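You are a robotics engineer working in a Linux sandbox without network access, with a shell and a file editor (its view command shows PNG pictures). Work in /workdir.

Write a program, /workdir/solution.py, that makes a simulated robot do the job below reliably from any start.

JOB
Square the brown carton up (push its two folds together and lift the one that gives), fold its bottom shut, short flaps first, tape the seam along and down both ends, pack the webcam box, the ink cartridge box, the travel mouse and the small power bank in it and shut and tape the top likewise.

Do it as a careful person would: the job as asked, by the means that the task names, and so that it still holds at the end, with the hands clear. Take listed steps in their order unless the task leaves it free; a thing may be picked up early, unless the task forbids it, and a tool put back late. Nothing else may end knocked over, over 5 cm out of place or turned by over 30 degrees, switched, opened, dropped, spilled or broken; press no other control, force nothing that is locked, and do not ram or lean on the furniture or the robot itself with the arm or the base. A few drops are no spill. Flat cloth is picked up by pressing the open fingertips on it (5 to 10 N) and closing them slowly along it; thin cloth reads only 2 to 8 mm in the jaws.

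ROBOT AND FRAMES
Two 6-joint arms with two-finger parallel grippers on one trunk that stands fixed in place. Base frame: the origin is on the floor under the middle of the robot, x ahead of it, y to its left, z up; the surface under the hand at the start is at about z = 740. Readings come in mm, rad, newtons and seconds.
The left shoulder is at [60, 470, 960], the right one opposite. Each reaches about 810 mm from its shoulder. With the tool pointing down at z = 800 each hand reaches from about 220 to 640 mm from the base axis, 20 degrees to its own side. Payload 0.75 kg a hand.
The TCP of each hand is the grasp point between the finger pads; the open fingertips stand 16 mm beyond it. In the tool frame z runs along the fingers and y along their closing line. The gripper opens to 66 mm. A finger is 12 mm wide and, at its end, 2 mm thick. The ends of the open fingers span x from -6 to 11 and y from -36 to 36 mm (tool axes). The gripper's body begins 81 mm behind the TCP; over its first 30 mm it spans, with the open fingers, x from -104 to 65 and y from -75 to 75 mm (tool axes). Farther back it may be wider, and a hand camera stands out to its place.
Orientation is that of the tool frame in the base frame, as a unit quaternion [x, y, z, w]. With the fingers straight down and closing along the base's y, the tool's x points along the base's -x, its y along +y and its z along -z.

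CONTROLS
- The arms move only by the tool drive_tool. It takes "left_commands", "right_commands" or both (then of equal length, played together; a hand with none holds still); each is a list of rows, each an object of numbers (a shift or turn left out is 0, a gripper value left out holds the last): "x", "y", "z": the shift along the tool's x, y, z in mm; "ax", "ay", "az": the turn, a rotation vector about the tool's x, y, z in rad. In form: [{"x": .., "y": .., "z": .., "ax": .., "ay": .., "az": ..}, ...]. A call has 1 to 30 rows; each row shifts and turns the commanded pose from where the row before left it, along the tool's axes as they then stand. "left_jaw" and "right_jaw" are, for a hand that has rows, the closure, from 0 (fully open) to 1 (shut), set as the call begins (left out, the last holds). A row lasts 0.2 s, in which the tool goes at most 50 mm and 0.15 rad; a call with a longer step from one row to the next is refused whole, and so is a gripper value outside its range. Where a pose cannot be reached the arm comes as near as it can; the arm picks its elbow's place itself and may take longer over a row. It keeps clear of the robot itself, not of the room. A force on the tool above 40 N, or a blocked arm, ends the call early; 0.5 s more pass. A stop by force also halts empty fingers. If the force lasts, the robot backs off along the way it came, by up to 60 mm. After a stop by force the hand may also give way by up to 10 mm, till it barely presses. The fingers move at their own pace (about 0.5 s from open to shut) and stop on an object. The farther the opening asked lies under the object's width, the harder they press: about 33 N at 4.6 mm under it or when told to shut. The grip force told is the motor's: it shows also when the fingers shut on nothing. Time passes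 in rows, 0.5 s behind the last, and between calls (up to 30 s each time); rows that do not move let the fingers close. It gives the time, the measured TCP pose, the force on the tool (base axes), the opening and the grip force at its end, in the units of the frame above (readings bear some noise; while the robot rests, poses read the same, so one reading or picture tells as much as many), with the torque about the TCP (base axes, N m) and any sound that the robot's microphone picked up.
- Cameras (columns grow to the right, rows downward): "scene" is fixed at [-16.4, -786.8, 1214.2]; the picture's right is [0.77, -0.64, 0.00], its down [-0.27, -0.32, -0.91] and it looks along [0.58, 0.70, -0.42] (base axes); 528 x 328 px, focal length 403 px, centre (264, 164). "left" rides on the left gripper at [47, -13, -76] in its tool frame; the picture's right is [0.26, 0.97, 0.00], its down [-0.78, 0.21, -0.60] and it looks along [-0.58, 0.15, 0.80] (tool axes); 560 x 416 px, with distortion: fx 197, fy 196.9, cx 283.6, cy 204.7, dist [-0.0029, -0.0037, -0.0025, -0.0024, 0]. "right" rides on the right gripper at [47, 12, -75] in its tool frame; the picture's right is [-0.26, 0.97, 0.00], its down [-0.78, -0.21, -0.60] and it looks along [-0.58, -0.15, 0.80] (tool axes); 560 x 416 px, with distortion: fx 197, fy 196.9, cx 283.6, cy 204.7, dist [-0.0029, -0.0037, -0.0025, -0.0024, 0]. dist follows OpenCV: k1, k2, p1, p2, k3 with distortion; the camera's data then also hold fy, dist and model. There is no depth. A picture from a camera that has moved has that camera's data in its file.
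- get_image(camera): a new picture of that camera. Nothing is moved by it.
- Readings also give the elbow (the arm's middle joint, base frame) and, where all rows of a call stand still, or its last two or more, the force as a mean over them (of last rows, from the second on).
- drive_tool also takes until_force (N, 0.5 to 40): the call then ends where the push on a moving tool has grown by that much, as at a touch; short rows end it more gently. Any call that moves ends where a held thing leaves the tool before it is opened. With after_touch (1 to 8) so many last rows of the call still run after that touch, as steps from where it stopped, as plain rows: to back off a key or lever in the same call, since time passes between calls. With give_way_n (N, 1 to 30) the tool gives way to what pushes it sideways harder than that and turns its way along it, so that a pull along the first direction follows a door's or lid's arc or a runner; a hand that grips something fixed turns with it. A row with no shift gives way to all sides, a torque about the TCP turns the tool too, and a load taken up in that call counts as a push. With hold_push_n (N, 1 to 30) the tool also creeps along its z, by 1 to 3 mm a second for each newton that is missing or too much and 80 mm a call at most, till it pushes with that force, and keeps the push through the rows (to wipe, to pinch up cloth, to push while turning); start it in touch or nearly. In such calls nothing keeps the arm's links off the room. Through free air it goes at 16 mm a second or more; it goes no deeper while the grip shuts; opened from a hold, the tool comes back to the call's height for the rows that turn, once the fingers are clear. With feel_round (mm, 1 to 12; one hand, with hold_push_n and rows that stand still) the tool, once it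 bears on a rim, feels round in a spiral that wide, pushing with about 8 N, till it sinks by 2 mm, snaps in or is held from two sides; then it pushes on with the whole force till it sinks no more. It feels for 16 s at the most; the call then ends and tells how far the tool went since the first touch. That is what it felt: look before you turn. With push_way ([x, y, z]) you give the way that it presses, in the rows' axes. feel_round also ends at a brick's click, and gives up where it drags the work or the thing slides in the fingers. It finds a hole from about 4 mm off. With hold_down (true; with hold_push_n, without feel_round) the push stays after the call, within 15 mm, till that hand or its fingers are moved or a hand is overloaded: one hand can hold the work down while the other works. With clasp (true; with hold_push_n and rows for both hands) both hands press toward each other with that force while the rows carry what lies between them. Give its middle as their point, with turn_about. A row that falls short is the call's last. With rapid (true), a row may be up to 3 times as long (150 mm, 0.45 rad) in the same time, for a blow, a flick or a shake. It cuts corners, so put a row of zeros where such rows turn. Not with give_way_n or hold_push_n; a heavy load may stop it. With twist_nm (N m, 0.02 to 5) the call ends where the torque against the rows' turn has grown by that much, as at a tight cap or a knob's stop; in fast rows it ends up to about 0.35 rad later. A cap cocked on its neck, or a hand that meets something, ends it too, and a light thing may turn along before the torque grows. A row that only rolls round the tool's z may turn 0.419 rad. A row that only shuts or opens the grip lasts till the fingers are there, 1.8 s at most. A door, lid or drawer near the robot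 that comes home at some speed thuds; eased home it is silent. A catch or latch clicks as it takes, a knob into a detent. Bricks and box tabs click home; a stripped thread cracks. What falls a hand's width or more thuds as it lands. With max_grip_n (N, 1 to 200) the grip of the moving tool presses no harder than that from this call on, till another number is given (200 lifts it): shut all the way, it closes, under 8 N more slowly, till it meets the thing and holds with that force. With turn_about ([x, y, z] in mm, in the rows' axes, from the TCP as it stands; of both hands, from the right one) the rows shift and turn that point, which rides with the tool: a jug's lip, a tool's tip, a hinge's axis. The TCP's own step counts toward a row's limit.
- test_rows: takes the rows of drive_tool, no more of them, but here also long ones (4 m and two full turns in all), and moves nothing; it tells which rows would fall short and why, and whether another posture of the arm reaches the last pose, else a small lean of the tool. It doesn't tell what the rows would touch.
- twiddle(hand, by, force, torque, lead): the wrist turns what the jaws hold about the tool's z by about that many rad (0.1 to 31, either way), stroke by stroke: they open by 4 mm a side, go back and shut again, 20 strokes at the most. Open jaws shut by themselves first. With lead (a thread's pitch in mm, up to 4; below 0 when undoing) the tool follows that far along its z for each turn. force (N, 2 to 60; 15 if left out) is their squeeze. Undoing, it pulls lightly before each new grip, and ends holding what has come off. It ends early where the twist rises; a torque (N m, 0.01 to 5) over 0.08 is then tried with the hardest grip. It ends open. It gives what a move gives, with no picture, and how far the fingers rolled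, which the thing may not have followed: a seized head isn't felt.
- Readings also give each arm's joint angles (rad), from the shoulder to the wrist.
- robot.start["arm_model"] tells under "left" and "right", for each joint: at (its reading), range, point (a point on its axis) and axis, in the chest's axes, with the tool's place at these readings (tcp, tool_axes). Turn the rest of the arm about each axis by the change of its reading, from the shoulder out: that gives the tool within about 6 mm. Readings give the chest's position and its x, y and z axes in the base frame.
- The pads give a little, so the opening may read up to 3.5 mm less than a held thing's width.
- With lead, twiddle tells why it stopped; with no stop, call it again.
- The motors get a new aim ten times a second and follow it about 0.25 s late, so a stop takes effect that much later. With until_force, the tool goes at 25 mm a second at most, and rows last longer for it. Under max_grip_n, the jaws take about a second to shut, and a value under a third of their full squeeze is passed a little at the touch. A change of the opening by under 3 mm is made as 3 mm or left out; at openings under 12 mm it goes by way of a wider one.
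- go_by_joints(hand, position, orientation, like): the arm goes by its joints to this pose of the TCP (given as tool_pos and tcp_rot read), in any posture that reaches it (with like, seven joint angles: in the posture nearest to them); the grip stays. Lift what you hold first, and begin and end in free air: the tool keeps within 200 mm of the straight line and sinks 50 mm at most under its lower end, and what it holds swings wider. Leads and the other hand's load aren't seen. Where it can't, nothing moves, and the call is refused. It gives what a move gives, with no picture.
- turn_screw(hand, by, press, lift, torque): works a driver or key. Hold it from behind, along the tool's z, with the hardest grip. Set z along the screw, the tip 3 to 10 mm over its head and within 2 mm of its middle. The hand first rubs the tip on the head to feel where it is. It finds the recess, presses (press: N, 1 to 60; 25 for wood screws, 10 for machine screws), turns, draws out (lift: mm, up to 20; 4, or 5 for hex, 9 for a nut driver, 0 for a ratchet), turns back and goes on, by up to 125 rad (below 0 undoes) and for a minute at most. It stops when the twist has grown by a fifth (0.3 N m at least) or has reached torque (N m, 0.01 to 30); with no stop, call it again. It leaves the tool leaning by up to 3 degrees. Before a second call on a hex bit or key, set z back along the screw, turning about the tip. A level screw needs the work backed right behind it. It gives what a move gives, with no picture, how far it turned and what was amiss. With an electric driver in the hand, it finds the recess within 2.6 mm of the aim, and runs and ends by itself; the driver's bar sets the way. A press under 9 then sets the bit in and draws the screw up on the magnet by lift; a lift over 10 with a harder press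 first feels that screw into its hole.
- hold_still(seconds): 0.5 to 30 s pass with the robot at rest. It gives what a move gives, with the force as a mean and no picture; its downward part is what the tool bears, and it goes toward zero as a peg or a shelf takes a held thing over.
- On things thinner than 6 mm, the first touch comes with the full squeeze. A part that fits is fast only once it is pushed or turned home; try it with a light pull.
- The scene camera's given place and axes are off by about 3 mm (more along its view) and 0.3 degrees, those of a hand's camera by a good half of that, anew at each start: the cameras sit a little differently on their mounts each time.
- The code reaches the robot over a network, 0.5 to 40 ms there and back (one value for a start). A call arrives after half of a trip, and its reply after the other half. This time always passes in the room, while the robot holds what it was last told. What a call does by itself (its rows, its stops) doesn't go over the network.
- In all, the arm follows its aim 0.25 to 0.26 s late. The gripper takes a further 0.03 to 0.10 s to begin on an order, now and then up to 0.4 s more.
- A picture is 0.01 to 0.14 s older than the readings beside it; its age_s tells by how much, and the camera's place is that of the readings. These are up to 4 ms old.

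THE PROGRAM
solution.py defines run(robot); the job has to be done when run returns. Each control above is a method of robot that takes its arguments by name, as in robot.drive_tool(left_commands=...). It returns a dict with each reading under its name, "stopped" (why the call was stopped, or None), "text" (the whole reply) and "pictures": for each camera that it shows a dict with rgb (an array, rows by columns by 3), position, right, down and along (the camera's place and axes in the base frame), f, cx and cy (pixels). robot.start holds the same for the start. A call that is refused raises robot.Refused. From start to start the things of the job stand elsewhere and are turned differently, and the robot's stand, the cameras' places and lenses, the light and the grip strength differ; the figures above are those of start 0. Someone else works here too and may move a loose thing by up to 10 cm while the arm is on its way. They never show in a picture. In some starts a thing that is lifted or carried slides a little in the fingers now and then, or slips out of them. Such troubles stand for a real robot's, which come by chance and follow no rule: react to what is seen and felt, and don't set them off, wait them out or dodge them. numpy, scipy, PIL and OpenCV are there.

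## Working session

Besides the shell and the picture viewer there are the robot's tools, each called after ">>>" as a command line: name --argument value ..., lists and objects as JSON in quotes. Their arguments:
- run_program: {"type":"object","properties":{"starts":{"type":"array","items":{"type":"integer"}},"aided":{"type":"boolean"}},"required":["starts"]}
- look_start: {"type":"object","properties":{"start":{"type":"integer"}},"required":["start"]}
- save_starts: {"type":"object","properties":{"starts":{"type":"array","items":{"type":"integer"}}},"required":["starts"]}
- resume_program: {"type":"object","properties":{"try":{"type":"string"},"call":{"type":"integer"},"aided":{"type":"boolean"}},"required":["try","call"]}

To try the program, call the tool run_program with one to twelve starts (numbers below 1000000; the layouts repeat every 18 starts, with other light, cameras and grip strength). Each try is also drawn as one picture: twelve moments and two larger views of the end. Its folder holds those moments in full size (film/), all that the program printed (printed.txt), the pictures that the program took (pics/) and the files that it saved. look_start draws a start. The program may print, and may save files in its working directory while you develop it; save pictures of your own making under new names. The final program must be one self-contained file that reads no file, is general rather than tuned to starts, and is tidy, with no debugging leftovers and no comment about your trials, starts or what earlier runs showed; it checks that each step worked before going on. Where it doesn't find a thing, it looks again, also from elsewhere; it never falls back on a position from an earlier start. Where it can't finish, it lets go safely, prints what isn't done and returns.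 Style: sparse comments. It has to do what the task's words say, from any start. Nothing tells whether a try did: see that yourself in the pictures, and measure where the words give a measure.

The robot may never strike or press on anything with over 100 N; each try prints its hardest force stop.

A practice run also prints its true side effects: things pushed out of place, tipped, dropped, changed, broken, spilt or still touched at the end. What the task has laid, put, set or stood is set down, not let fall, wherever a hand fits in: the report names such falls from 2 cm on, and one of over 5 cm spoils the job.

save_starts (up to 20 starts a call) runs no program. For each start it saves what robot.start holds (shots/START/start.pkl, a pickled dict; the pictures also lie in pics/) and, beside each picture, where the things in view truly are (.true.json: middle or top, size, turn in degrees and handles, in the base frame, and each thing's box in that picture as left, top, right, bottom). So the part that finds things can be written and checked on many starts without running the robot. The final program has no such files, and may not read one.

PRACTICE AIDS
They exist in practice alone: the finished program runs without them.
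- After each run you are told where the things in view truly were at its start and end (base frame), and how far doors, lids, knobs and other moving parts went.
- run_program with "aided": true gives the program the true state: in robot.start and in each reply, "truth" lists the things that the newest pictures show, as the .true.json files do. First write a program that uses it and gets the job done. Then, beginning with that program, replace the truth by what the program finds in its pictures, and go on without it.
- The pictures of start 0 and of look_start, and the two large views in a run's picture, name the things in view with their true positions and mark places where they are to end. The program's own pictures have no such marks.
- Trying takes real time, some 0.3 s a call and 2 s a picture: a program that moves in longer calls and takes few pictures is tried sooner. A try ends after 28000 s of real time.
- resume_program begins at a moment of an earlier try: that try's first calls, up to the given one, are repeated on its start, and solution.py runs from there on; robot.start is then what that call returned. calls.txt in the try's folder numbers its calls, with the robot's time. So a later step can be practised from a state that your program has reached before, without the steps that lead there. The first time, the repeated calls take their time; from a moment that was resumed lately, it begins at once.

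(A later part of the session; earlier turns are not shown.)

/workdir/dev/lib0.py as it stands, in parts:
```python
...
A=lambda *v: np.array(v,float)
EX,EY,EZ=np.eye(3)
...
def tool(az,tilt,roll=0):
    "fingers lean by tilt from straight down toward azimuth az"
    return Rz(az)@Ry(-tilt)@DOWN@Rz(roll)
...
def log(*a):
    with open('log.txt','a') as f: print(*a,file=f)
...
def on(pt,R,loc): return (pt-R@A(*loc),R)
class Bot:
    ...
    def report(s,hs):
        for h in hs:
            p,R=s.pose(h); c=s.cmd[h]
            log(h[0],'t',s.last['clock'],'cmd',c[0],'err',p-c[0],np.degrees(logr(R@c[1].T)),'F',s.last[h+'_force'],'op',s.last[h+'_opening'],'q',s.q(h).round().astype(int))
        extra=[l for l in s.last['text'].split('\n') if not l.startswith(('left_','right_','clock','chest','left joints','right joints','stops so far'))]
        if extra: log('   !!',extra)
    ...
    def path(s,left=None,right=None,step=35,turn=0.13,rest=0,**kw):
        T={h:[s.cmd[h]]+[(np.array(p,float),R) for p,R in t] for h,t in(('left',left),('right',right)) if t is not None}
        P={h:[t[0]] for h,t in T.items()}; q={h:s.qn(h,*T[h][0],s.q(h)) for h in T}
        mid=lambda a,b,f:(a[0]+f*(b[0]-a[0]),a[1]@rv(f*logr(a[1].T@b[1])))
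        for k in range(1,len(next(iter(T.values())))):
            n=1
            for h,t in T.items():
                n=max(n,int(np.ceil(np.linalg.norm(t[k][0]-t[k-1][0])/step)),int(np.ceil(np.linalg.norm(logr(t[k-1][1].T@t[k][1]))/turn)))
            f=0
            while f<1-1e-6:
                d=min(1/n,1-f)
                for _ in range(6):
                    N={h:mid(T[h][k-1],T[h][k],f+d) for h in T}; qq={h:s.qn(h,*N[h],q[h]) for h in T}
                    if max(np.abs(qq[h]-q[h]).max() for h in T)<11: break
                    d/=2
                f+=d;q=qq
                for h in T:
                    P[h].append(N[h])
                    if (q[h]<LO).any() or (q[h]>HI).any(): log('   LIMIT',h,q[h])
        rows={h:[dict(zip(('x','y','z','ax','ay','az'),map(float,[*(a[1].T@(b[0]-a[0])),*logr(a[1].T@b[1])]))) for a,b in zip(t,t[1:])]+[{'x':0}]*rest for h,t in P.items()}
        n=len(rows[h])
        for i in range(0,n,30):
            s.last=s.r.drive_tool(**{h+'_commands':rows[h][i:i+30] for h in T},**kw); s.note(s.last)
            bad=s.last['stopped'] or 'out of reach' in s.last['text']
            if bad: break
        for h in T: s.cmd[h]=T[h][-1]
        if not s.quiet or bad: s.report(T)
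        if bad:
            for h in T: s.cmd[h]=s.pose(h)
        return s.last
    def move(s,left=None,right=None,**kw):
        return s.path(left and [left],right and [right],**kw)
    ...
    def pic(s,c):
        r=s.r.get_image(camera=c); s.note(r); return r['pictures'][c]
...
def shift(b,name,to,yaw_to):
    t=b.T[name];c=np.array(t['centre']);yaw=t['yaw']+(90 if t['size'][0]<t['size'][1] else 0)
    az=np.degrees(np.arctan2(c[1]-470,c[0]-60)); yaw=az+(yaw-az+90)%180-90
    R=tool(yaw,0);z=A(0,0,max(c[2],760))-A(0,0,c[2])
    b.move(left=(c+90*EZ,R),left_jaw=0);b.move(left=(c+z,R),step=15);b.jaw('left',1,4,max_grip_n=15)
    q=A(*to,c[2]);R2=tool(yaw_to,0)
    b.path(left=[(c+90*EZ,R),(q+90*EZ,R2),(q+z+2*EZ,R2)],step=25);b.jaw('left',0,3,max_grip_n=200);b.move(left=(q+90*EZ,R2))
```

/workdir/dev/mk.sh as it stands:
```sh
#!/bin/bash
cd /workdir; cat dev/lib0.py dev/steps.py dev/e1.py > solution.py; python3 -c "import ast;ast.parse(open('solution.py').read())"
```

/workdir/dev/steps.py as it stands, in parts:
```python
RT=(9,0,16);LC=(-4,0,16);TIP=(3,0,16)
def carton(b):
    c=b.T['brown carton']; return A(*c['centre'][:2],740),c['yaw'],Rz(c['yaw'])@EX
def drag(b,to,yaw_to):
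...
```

```bash
cd /workdir
cat > dev/e1.py <<'EOF'
def run(robot):
    b=Bot(robot);b.quiet=True
    b.pic('scene')
    for tl,rl in ((8,0),(14,0),(33,0),(40,0),(22,-90),(34,-90)):
      out=[]
      for rep in (0,1):
       for tr,ar in ((30,0),(36,0),(30,20),(36,20)):
        C,yaw,e=carton(b)
        if np.linalg.norm(C[:2]-A(390,-30))>25 or abs(yaw+87)>8: drag(b,(390,-25),-90); C,yaw,e=carton(b)
        L=C-110*e; H=C+110*e+3*EZ
        RL=tool(yaw,tl,rl); RR=tool(yaw+180+ar,tr)
        LT=TIP if rl else RT
        b.path(left=[on(L-25*e+40*EZ,RL,LT),on(L-20*e-12*EZ,RL,LT),on(L-4*e-12*EZ,RL,LT)],right=[on(H+180*e+40*EZ,RR,RT),on(H+175*e-4*EZ,RR,RT),on(H+153*e-4*EZ,RR,RT)],step=15,left_jaw=1,right_jaw=1)
        res='X'
        for ov,up in ((18,-2),(24,15),(30,30),(38,30),(46,30)):
            b.move(left=on(L+2*e-12*EZ,RL,LT),right=on(H+(158-ov)*e+up*EZ,RR,RT),step=8,rest=2)
            if b.T['right wall']['now']>3: res=ov;break
            if b.last['stopped']: res='stop%d'%ov;break
        if res=='X' and b.T['brown carton']['tilt']<1: res='slip'
        out.append(res)
        b.path(left=[on(L-15*e-3*EZ,RL,LT),on(L-25*e+40*EZ,RL,LT)],right=[on(H+170*e+3*EZ,RR,RT),on(H+180*e+40*EZ,RR,RT)],step=14)
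      log('left',tl,rl,out)
EOF
dev/mk.sh
```

```text
(no output)
```

>>> resume_program --try "017_start17" --call 17 --aided true

```text
start 17: the program ran to its end; ended at 900 s after 448 calls; force stops 13, the hardest at 50 N; side effects: none; picture: runs/020_start17/film.png
truly, at the start (base frame, mm): brown carton middle [430.0, -156.0, 742.0], turned -78.0 degrees; webcam box middle [330.0, 61.0, 765.0], turned -174.0 degrees; brown carton inside top [386.0, -165.0, 818.0], turned -78.0 degrees; ink cartridge box middle [507.0, 255.0, 764.0], turned 125.0 degrees; travel mouse middle [452.0, 78.0, 756.0], turned -115.0 degrees; small power bank middle [588.0, 127.0, 751.0], turned 7.0 degrees; brown carton left wall middle [422.0, -122.0, 748.0], turned to 2.0 degrees (shut 90.0, open 0.0); brown carton left bottom flap middle [339.0, -139.0, 748.0], turned to 0.0 degrees (shut 90.0, open 0.0); brown carton back bottom flap middle [374.0, -321.0, 751.0], turned to 0.0 degrees (shut 90.0, open 0.0); brown carton front bottom flap middle [343.0, -175.0, 742.0], turned to 0.0 degrees (shut 90.0, open 0.0); brown carton back wall middle [461.0, -303.0, 751.0], turned to 178.0 degrees (shut 90.0, open 0.0); brown carton left top flap middle [505.0, -104.0, 748.0], turned to 0.0 degrees (shut 90.0, open 0.0); brown carton right bottom flap middle [385.0, -355.0, 744.0], turned to -0.0 degrees (shut 90.0, open 0.0); brown carton right wall middle [468.0, -337.0, 744.0], turned to 2.0 degrees (shut 90.0, open 0.0); brown carton front top flap middle [517.0, -138.0, 742.0], turned to 0.0 degrees (shut 90.0, open 0.0); brown carton back top flap middle [548.0, -284.0, 751.0], turned to 0.0 degrees (shut 90.0, open 0.0)
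truly, at the end (base frame, mm): brown carton middle [394.0, -5.0, 742.0], turned -92.0 degrees; webcam box middle [300.0, 255.0, 765.0], turned 158.0 degrees; brown carton inside top [349.0, -3.0, 818.0], turned -92.0 degrees; ink cartridge box middle [507.0, 255.0, 764.0], turned 125.0 degrees; travel mouse middle [409.0, 256.0, 757.0], turned -150.0 degrees; small power bank middle [589.0, 128.0, 751.0], turned 7.0 degrees; brown carton left wall middle [395.0, 30.0, 748.0], turned to 2.0 degrees (shut 90.0, open 0.0); brown carton right wall middle [386.0, -190.0, 744.0], turned to 2.0 degrees (shut 90.0, open 0.0); brown carton left bottom flap middle [310.0, 33.0, 748.0], turned to 0.1 degrees (shut 90.0, open 0.0); brown carton left top flap middle [480.0, 27.0, 748.0], turned to 0.2 degrees (shut 90.0, open 0.0); brown carton right bottom flap middle [302.0, -186.0, 744.0], turned to -0.0 degrees (shut 90.0, open 0.0); brown carton right top flap middle [471.0, -193.0, 744.0], turned to -0.0 degrees (shut 90.0, open 0.0); brown carton back wall middle [388.0, -155.0, 751.0], turned to 178.0 degrees (shut 90.0, open 0.0); brown carton front bottom flap middle [305.0, -1.0, 742.0], turned to 0.1 degrees (shut 90.0, open 0.0); brown carton back bottom flap middle [299.0, -151.0, 751.0], turned to 0.4 degrees (shut 90.0, open 0.0); brown carton front top flap middle [483.0, -9.0, 742.0], turned to 0.1 degrees (shut 90.0, open 0.0)
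truly, parts that move: brown carton left wall turns from 90 (shut) to 0 (open) degrees: 2 at the start, 2 to 11.8 on the way, 2 at the end; brown carton left bottom flap turns from 90 (shut) to 0 (open) degrees: 0 at the start, 0 to 0.1 on the way, 0.1 at the end; brown carton back bottom flap turns from 90 (shut) to 0 (open) degrees: 0 at the start, 0 to 0.5 on the way, 0.4 at the end; brown carton front bottom flap turns from 90 (shut) to 0 (open) degrees: 0 at the start, 0 to 0.2 on the way, 0.1 at the end; brown carton back wall turns from 90 (shut) to 0 (open) degrees: 178 at the start, 168.2 to 178 on the way, 178 at the end; brown carton left top flap turns from 90 (shut) to 0 (open) degrees: 0 at the start, 0 to 0.2 on the way, 0.2 at the end; brown carton right bottom flap turns from 90 (shut) to 0 (open) degrees: -0 at the start, -0.1 to 0.1 on the way, -0 at the end; brown carton right wall turns from 90 (shut) to 0 (open) degrees: 2 at the start, 2 to 11.8 on the way, 2 at the end
```

```bash
cd /workdir; grep "^left" runs/020_start17/log.txt; grep -o "stopped in row [0-9]* ([a-z]* hand): [a-z ]*" runs/020_start17/log.txt | sed 's/row [0-9]*//' | sort | uniq -c; grep -c LIMIT runs/020_start17/log.txt
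```

```text
left 8 0 ['slip', 'slip', 24, 'X', 38, 38, 38, 'X']
left 14 0 [24, 24, 30, 24, 'X', 'X', 'X', 'X']
left 33 0 [46, 46, 'X', 'X', 'X', 'X', 'X', 'X']
left 40 0 ['X', 'slip', 'slip', 'X', 'X', 'X', 'X', 'slip']
left 22 -90 ['slip', 'slip', 'slip', 'slip', 'slip', 'slip', 'slip', 'slip']
left 34 -90 ['slip', 'stop18', 'stop18', 'stop18', 'stop18', 'stop18', 'stop18', 'stop18']
     12 stopped in  (left hand): the force on the tool passed its limit at 
      1 stopped in  (right hand): the force on the tool passed its limit at 
0
```

```bash
cd /workdir; cat > dev/e1.py <<'EOF'
def run(robot):
    b=Bot(robot);b.quiet=True
    b.pic('scene')
    b.move(left=(A(400,200,950),tool(-30,0)))
    shift(b,'webcam box',(330,400),0);shift(b,'travel mouse',(450,400),0);shift(b,'small power bank',(570,400),0)
    b.move(left=(A(400,200,900),tool(-30,0)))
    for tl,op in ((15,1),(25,1),(34,0),(26,0)):
      out=[]
      for rep in (0,1):
       for tr in (24,28,32,36,40):
        C,yaw,e=carton(b)
        if np.linalg.norm(C[:2]-A(390,-30))>25 or abs(yaw+87)>8:
            b.move(left=(b.cmd['left'][0]+30*EZ,tool(yaw,20)));drag(b,(390,-25),-90); C,yaw,e=carton(b)
        L=C-110*e; H=C+110*e+3*EZ
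        RL=tool(yaw,tl,-90); RR=tool(yaw+190,tr)
        LT=(3,33*np.sign(-RL[2,1]),16) if op else TIP
        b.path(left=[on(L-25*e+40*EZ,RL,LT),on(L-20*e-10*EZ,RL,LT),on(L-4*e-10*EZ,RL,LT)],right=[on(H+180*e+40*EZ,RR,RT),on(H+175*e-7*EZ,RR,RT),on(H+153*e-7*EZ,RR,RT)],step=15,left_jaw=1-op,right_jaw=1)
        res='X'
        for ov,up in ((18,-4),(24,15),(30,30),(38,30),(46,30)):
            b.move(left=on(L+2*e-10*EZ,RL,LT),right=on(H+(158-ov)*e+up*EZ,RR,RT),step=8,rest=2)
            if b.T['right wall']['now']>3: res=ov;break
            if b.last['stopped']: res='stop%d'%ov;break
        if res=='X' and b.T['brown carton']['tilt']<1: res='slip'
        out.append(res)
        b.path(left=[on(L-15*e-3*EZ,RL,LT),on(L-25*e+40*EZ,RL,LT)],right=[on(H+170*e+3*EZ,RR,RT),on(H+180*e+40*EZ,RR,RT)],step=14)
      log('left',tl,op,out)
EOF
dev/mk.sh
```

```text
(no output)
```

>>> resume_program --try "017_start17" --call 17 --aided true

```text
start 17: the program ran to its end; ended at 300 s after 146 calls; force stops 80, the hardest at 50 N; side effects: none; picture: runs/021_start17/film.png
truly, at the start (base frame, mm): brown carton middle [430.0, -156.0, 742.0], turned -78.0 degrees; webcam box middle [330.0, 61.0, 765.0], turned -174.0 degrees; brown carton inside top [386.0, -165.0, 818.0], turned -78.0 degrees; ink cartridge box middle [507.0, 255.0, 764.0], turned 125.0 degrees; travel mouse middle [452.0, 78.0, 756.0], turned -115.0 degrees; small power bank middle [588.0, 127.0, 751.0], turned 7.0 degrees; brown carton left wall middle [422.0, -122.0, 748.0], turned to 2.0 degrees (shut 90.0, open 0.0); brown carton left bottom flap middle [339.0, -139.0, 748.0], turned to 0.0 degrees (shut 90.0, open 0.0); brown carton back bottom flap middle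 [374.0, -321.0, 751.0], turned to 0.0 degrees (shut 90.0, open 0.0); brown carton front bottom flap middle [343.0, -175.0, 742.0], turned to 0.0 degrees (shut 90.0, open 0.0); brown carton back wall middle [461.0, -303.0, 751.0], turned to 178.0 degrees (shut 90.0, open 0.0); brown carton left top flap middle [505.0, -104.0, 748.0], turned to 0.0 degrees (shut 90.0, open 0.0); brown carton right bottom flap middle [385.0, -355.0, 744.0], turned to -0.0 degrees (shut 90.0, open 0.0); brown carton right wall middle [468.0, -337.0, 744.0], turned to 2.0 degrees (shut 90.0, open 0.0); brown carton front top flap middle [517.0, -138.0, 742.0], turned to 0.0 degrees (shut 90.0, open 0.0); brown carton back top flap middle [548.0, -284.0, 751.0], turned to 0.0 degrees (shut 90.0, open 0.0)
truly, at the end (base frame, mm): brown carton middle [389.0, -16.0, 742.0], turned -89.0 degrees; webcam box middle [324.0, 394.0, 765.0], turned 180.0 degrees; brown carton inside top [344.0, -17.0, 818.0], turned -89.0 degrees; ink cartridge box middle [507.0, 255.0, 764.0], turned 125.0 degrees; travel mouse middle [446.0, 395.0, 756.0], turned -90.0 degrees; small power bank middle [588.0, 127.0, 751.0], turned 7.0 degrees; brown carton left wall middle [388.0, 19.0, 748.0], turned to 2.0 degrees (shut 90.0, open 0.0); brown carton right wall middle [391.0, -202.0, 744.0], turned to 2.0 degrees (shut 90.0, open 0.0); brown carton left bottom flap middle [303.0, 18.0, 748.0], turned to 0.0 degrees (shut 90.0, open 0.0); brown carton left top flap middle [473.0, 20.0, 748.0], turned to 0.0 degrees (shut 90.0, open 0.0); brown carton right bottom flap middle [306.0, -203.0, 744.0], turned to -0.0 degrees (shut 90.0, open 0.0); brown carton back wall middle [391.0, -166.0, 751.0], turned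 to 178.0 degrees (shut 90.0, open 0.0); brown carton right top flap middle [476.0, -200.0, 744.0], turned to -0.0 degrees (shut 90.0, open 0.0); brown carton back bottom flap middle [302.0, -168.0, 751.0], turned to 0.0 degrees (shut 90.0, open 0.0); brown carton front bottom flap middle [300.0, -18.0, 742.0], turned to 0.1 degrees (shut 90.0, open 0.0); brown carton front top flap middle [478.0, -15.0, 742.0], turned to 0.1 degrees (shut 90.0, open 0.0)
truly, parts that move: brown carton left wall turns from 90 (shut) to 0 (open) degrees: 2 at the start, 2 to 2 on the way, 2 at the end; brown carton left bottom flap turns from 90 (shut) to 0 (open) degrees: 0 at the start, 0 to 0 on the way, 0 at the end; brown carton back bottom flap turns from 90 (shut) to 0 (open) degrees: 0 at the start, 0 to 0 on the way, 0 at the end; brown carton front bottom flap turns from 90 (shut) to 0 (open) degrees: 0 at the start, 0 to 0.1 on the way, 0.1 at the end; brown carton back wall turns from 90 (shut) to 0 (open) degrees: 178 at the start, 178 to 178 on the way, 178 at the end; brown carton left top flap turns from 90 (shut) to 0 (open) degrees: 0 at the start, 0 to 0 on the way, 0 at the end; brown carton right bottom flap turns from 90 (shut) to 0 (open) degrees: -0 at the start, -0 to -0 on the way, -0 at the end; brown carton right wall turns from 90 (shut) to 0 (open) degrees: 2 at the start, 2 to 2 on the way, 2 at the end
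```

```bash
cd /workdir; f=runs/021_start17/log.txt; grep "^left" $f; grep -o "stopped in row [0-9]* ([a-z]* hand): [a-z ]*" $f | sed 's/row [0-9]*//' | sort | uniq -c; grep -c LIMIT $f; sed -n 17,40p runs/021_start17/calls.txt | tr '\n' ';'
```

```text
left 15 1 ['stop18', 'stop18', 'stop18', 'stop18', 'stop18', 'stop18', 'stop18', 'stop18', 'stop18', 'stop18']
left 25 1 ['stop18', 'stop18', 'stop18', 'stop18', 'stop18', 'stop18', 'stop18', 'stop18', 'stop18', 'stop18']
left 34 0 ['stop18', 'stop18', 'stop18', 'stop18', 'stop18', 'stop18', 'stop18', 'stop18', 'stop18', 'stop18']
left 26 0 ['stop18', 'stop18', 'stop18', 'stop18', 'stop18', 'stop18', 'stop18', 'stop18', 'stop18', 'stop18']
     78 stopped in  (left hand): the force on the tool passed its limit at 
      2 stopped in  (right hand): the force on the tool passed its limit at 
0
17 31.6 s drive_tool;18 31.7 s get_image;19 34.0 s drive_tool;20 35.7 s drive_tool;21 37.4 s drive_tool;22 39.2 s drive_tool;23 42.5 s drive_tool;24 44.1 s drive_tool;25 45.2 s drive_tool;26 47.8 s drive_tool;27 49.6 s drive_tool;28 51.3 s drive_tool;29 55.3 s drive_tool;30 57.0 s drive_tool;31 58.2 s drive_tool;32 61.0 s drive_tool;33 62.0 s drive_tool;34 65.1 s drive_tool;35 65.9 s drive_tool;36 67.4 s drive_tool;37 70.2 s drive_tool;38 72.3 s drive_tool;39 76.9 s drive_tool;40 78.4 s drive_tool;
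```

```bash
cd /workdir; f=runs/021_start17/log.txt; grep -n -m14 -A0 "" $f | tail -6 | cut -c1-200;  sed -n 15,24p $f | cut -c1-200
```

```text
9:l t 61.0 cmd [588. 127. 841.] err [-14.   32.   11.1] [-1.  -0.2 -0.5] F [-6.2, 4.8, 0.9] op 65.9 q [31 69 14  1 96 38]
10:   !! ['left hand out of reach, approached as far as the arm can: row 10 (row 10: joint 2 at its end (1 is at the shoulder); short by 36.0 mm and 0.017 rad)']
11:l t 62.0 cmd [588. 127. 760.] err [-11.7  29.4  73.4] [-0.9 -0.5  0.1] F [-3.0, 2.0, 2.8] op 65.9 q [31 71 13  1 96 38]
12:   !! ['left hand out of reach, approached as far as the arm can: row 2 (row 2: joint 2 at its end (1 is at the shoulder); short by 6.0 mm and 0.0 rad)']
13:l t 65.1 cmd [576.3 156.4 833.4] err [ 0.1 -0.2 -0.1] [ 0.2 -0.1  0.1] F [-1.7, 1.8, 2.1] op 0.0 q [31 71 12  0 96 38]
14:   grip 12.1
l t 65.9 cmd [570. 400. 762.] err [   6.1 -245.    71.6] [-0.8 -0.6  7.1] F [-1.8, 2.0, 3.0] op 0.0 q [31 71 12  0 96 38]
   !! ['left hand out of reach, approached as far as the arm can: row 1 (row 1: joint 2 at its end (1 is at the shoulder); short by 15.0 mm and 0.017 rad)']
l t 67.4 cmd [576.1 155.  833.6] err [ 0.  -0.2  0. ] [0. 0. 0.] F [-1.9, 1.4, 3.2] op 65.6 q [31 71 12  0 96 38]
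   grip 0.1
l t 76.9 cmd [377.5  56.3 754. ] err [ 0.  19.7 11.3] [0.7 0.5 0.1] F [3.6, -3.3, 3.8] op 65.9 q [47 40 90 15 40 40]
r t 76.9 cmd [ 392.4 -291.   754.3] err [  5.  -14.9  10.4] [ 1.1 -1.2 -0.7] F [2.3, 1.3, -2.0] op 0.0 q [  13   28  118   41   39 -123]
   !! ['stopped in row 20 (left hand): the force on the tool passed its limit at 44 N (the readings are from after the stop); the commanded pose is now the measured one']
l t 78.4 cmd [377.8  50.3 754. ] err [ 3.5 20.  11.3] [1.  0.7 1.2] F [6.3, -5.8, 2.1] op 65.9 q [48 41 88 14 41 42]
r t 78.4 cmd [ 391.7 -278.   757.3] err [-1.1 -5.7  3.7] [ 0.4 -0.2  0.3] F [7.6, 4.8, -3.0] op 0.0 q [  17   29  117   41   39 -120]
   !! ['stopped in row 5 (left hand): the force on the tool passed its limit at 40 N (the readings are from after the stop); the commanded pose is now the measured one']
```

```bash
cd /workdir
python3 - <<'EOF'
s=open('dev/lib0.py').read()
s=s.replace("        if not s.quiet or bad: s.report(T)\n","        if not s.quiet or bad: s.report(T)\n        if not bad:\n            with open('rec.txt','a') as f:\n                for h in T: print(json.dumps([h,list(s.cmd[h][0]),s.cmd[h][1].tolist()]+[s.last[h+k] for k in('_tool_pos','_tcp_rot','_joint angles','_force','_moment')]+[rest]),file=f)\n")
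open('dev/lib0.py','w').write(s)
EOF
cat > dev/e1.py <<'EOF'
def run(robot):
    b=Bot(robot);b.quiet=True
    b.pic('scene')
    b.move(left=(A(400,200,900),tool(-30,0)))
    for tl,op,rl in ((18,1,-90),(30,0,-90),(12,0,0),(25,0,0)):
      out=[]
      for rep in (0,1):
       for tr in (24,29,34,39):
        C,yaw,e=carton(b)
        if np.linalg.norm(C[:2]-A(390,-30))>25 or abs(yaw+87)>8:
            b.move(left=(b.cmd['left'][0]+30*EZ,tool(yaw,20)));drag(b,(390,-30),-90); C,yaw,e=carton(b)
        L=C-110*e; H=C+110*e+3*EZ
        RL=tool(yaw,tl,rl); RR=tool(yaw+190,tr)
        LT=(3,33*np.sign(-RL[2,1]),16) if op else TIP
        b.path(left=[on(L-12*e+40*EZ,RL,LT),on(L-12*e-8*EZ,RL,LT)],right=[on(H+170*e+40*EZ,RR,RT),on(H+170*e-4*EZ,RR,RT)],step=15,left_jaw=1-op,right_jaw=1,rest=1)
        res='X'
        for ov,up in ((22,-2),(30,15),(36,30),(44,30),(52,30)):
            b.move(right=on(H+(158-ov)*e+up*EZ,RR,RT),step=8,rest=2)
            if b.T['right wall']['now']>3: res=ov;break
            if b.last['stopped']: res='stop%d'%ov;break
        if res=='X' and b.T['brown carton']['tilt']<1: res='slip'
        out.append('%s/%d'%(res,-b.last['right_force'][1]))
        b.move(right=on(H+170*e+3*EZ,RR,RT),step=14)
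        b.move(left=on(L-15*e+40*EZ,RL,LT),right=on(H+180*e+40*EZ,RR,RT),step=14)
      log('left',tl,op,rl,out)
EOF
dev/mk.sh
```

```text
(no output)
```

>>> resume_program --try "021_start17" --call 31 --aided true

```text
start 17: the program ran to its end; ended at 650 s after 327 calls; force stops 1, the hardest at 40 N; side effects: none; picture: runs/022_start17/film.png
truly, at the start (base frame, mm): brown carton middle [430.0, -156.0, 742.0], turned -78.0 degrees; webcam box middle [330.0, 61.0, 765.0], turned -174.0 degrees; brown carton inside top [386.0, -165.0, 818.0], turned -78.0 degrees; ink cartridge box middle [507.0, 255.0, 764.0], turned 125.0 degrees; travel mouse middle [452.0, 78.0, 756.0], turned -115.0 degrees; small power bank middle [588.0, 127.0, 751.0], turned 7.0 degrees; brown carton left wall middle [422.0, -122.0, 748.0], turned to 2.0 degrees (shut 90.0, open 0.0); brown carton left bottom flap middle [339.0, -139.0, 748.0], turned to 0.0 degrees (shut 90.0, open 0.0); brown carton back bottom flap middle [374.0, -321.0, 751.0], turned to 0.0 degrees (shut 90.0, open 0.0); brown carton front bottom flap middle [343.0, -175.0, 742.0], turned to 0.0 degrees (shut 90.0, open 0.0); brown carton back wall middle [461.0, -303.0, 751.0], turned to 178.0 degrees (shut 90.0, open 0.0); brown carton left top flap middle [505.0, -104.0, 748.0], turned to 0.0 degrees (shut 90.0, open 0.0); brown carton right bottom flap middle [385.0, -355.0, 744.0], turned to -0.0 degrees (shut 90.0, open 0.0); brown carton right wall middle [468.0, -337.0, 744.0], turned to 2.0 degrees (shut 90.0, open 0.0); brown carton front top flap middle [517.0, -138.0, 742.0], turned to 0.0 degrees (shut 90.0, open 0.0); brown carton back top flap middle [548.0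, -284.0, 751.0], turned to 0.0 degrees (shut 90.0, open 0.0)
truly, at the end (base frame, mm): brown carton middle [393.0, -6.0, 742.0], turned -90.0 degrees; webcam box middle [324.0, 394.0, 765.0], turned 180.0 degrees; brown carton inside top [348.0, -5.0, 818.0], turned -90.0 degrees; ink cartridge box middle [507.0, 255.0, 764.0], turned 125.0 degrees; travel mouse middle [447.0, 394.0, 756.0], turned -91.0 degrees; small power bank middle [590.0, 128.0, 751.0], turned 7.0 degrees; brown carton left wall middle [393.0, 30.0, 748.0], turned to 2.0 degrees (shut 90.0, open 0.0); brown carton left bottom flap middle [308.0, 30.0, 748.0], turned to 0.1 degrees (shut 90.0, open 0.0); brown carton left top flap middle [478.0, 29.0, 748.0], turned to 0.1 degrees (shut 90.0, open 0.0); brown carton right wall middle [392.0, -191.0, 744.0], turned to 2.0 degrees (shut 90.0, open 0.0); brown carton front bottom flap middle [304.0, -5.0, 742.0], turned to 0.1 degrees (shut 90.0, open 0.0); brown carton front top flap middle [481.0, -6.0, 742.0], turned to 0.1 degrees (shut 90.0, open 0.0); brown carton right bottom flap middle [307.0, -190.0, 744.0], turned to -0.1 degrees (shut 90.0, open 0.0); brown carton right top flap middle [477.0, -191.0, 744.0], turned to 0.0 degrees (shut 90.0, open 0.0); brown carton back wall middle [392.0, -155.0, 751.0], turned to 178.0 degrees (shut 90.0, open 0.0); brown carton back bottom flap middle [303.0, -155.0, 751.0], turned to 0.5 degrees (shut 90.0, open 0.0)
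truly, parts that move: brown carton left wall turns from 90 (shut) to 0 (open) degrees: 2 at the start, 2 to 10.9 on the way, 2 at the end; brown carton left bottom flap turns from 90 (shut) to 0 (open) degrees: 0 at the start, 0 to 0.1 on the way, 0.1 at the end; brown carton back bottom flap turns from 90 (shut) to 0 (open) degrees: 0 at the start, 0 to 0.5 on the way, 0.5 at the end; brown carton front bottom flap turns from 90 (shut) to 0 (open) degrees: 0 at the start, 0 to 0.1 on the way, 0.1 at the end; brown carton back wall turns from 90 (shut) to 0 (open) degrees: 178 at the start, 169.1 to 178 on the way, 178 at the end; brown carton left top flap turns from 90 (shut) to 0 (open) degrees: 0 at the start, 0 to 0.1 on the way, 0.1 at the end; brown carton right bottom flap turns from 90 (shut) to 0 (open) degrees: -0 at the start, -0.1 to -0 on the way, -0.1 at the end; brown carton right wall turns from 90 (shut) to 0 (open) degrees: 2 at the start, 2 to 10.9 on the way, 2 at the end
```

```bash
cd /workdir; f=runs/022_start17/log.txt; grep "^left" $f; grep -o "stopped in row [0-9]* ([a-z]* hand): [a-z ]*" $f | sed 's/row [0-9]*//' | sort | uniq -c; grep -c LIMIT $f
```

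```text
left 18 1 -90 ['44/16', '36/12', '36/14', '36/11', '44/15', '44/15', '36/12', '44/14']
left 30 0 -90 ['44/15', '44/15', '44/14', '44/15', '44/14', '44/13', '44/13', '44/13']
left 12 0 0 ['X/18', '44/13', '52/15', '44/13', 'X/20', 'X/18', 'X/17', 'X/18']
left 25 0 0 ['X/20', 'X/18', 'X/18', 'stop22/0', 'X/17', 'X/17', 'X/18', 'X/16']
      1 stopped in  (right hand): the force on the tool passed its limit at 
0
```

```bash
cd /workdir; ls; ls dev
```

```text
dev
pics
runs
shots
solution.py
start0
v
e1.py
lib0.py
mk.sh
mont.py
show.sh
steps.py
vis.py
```

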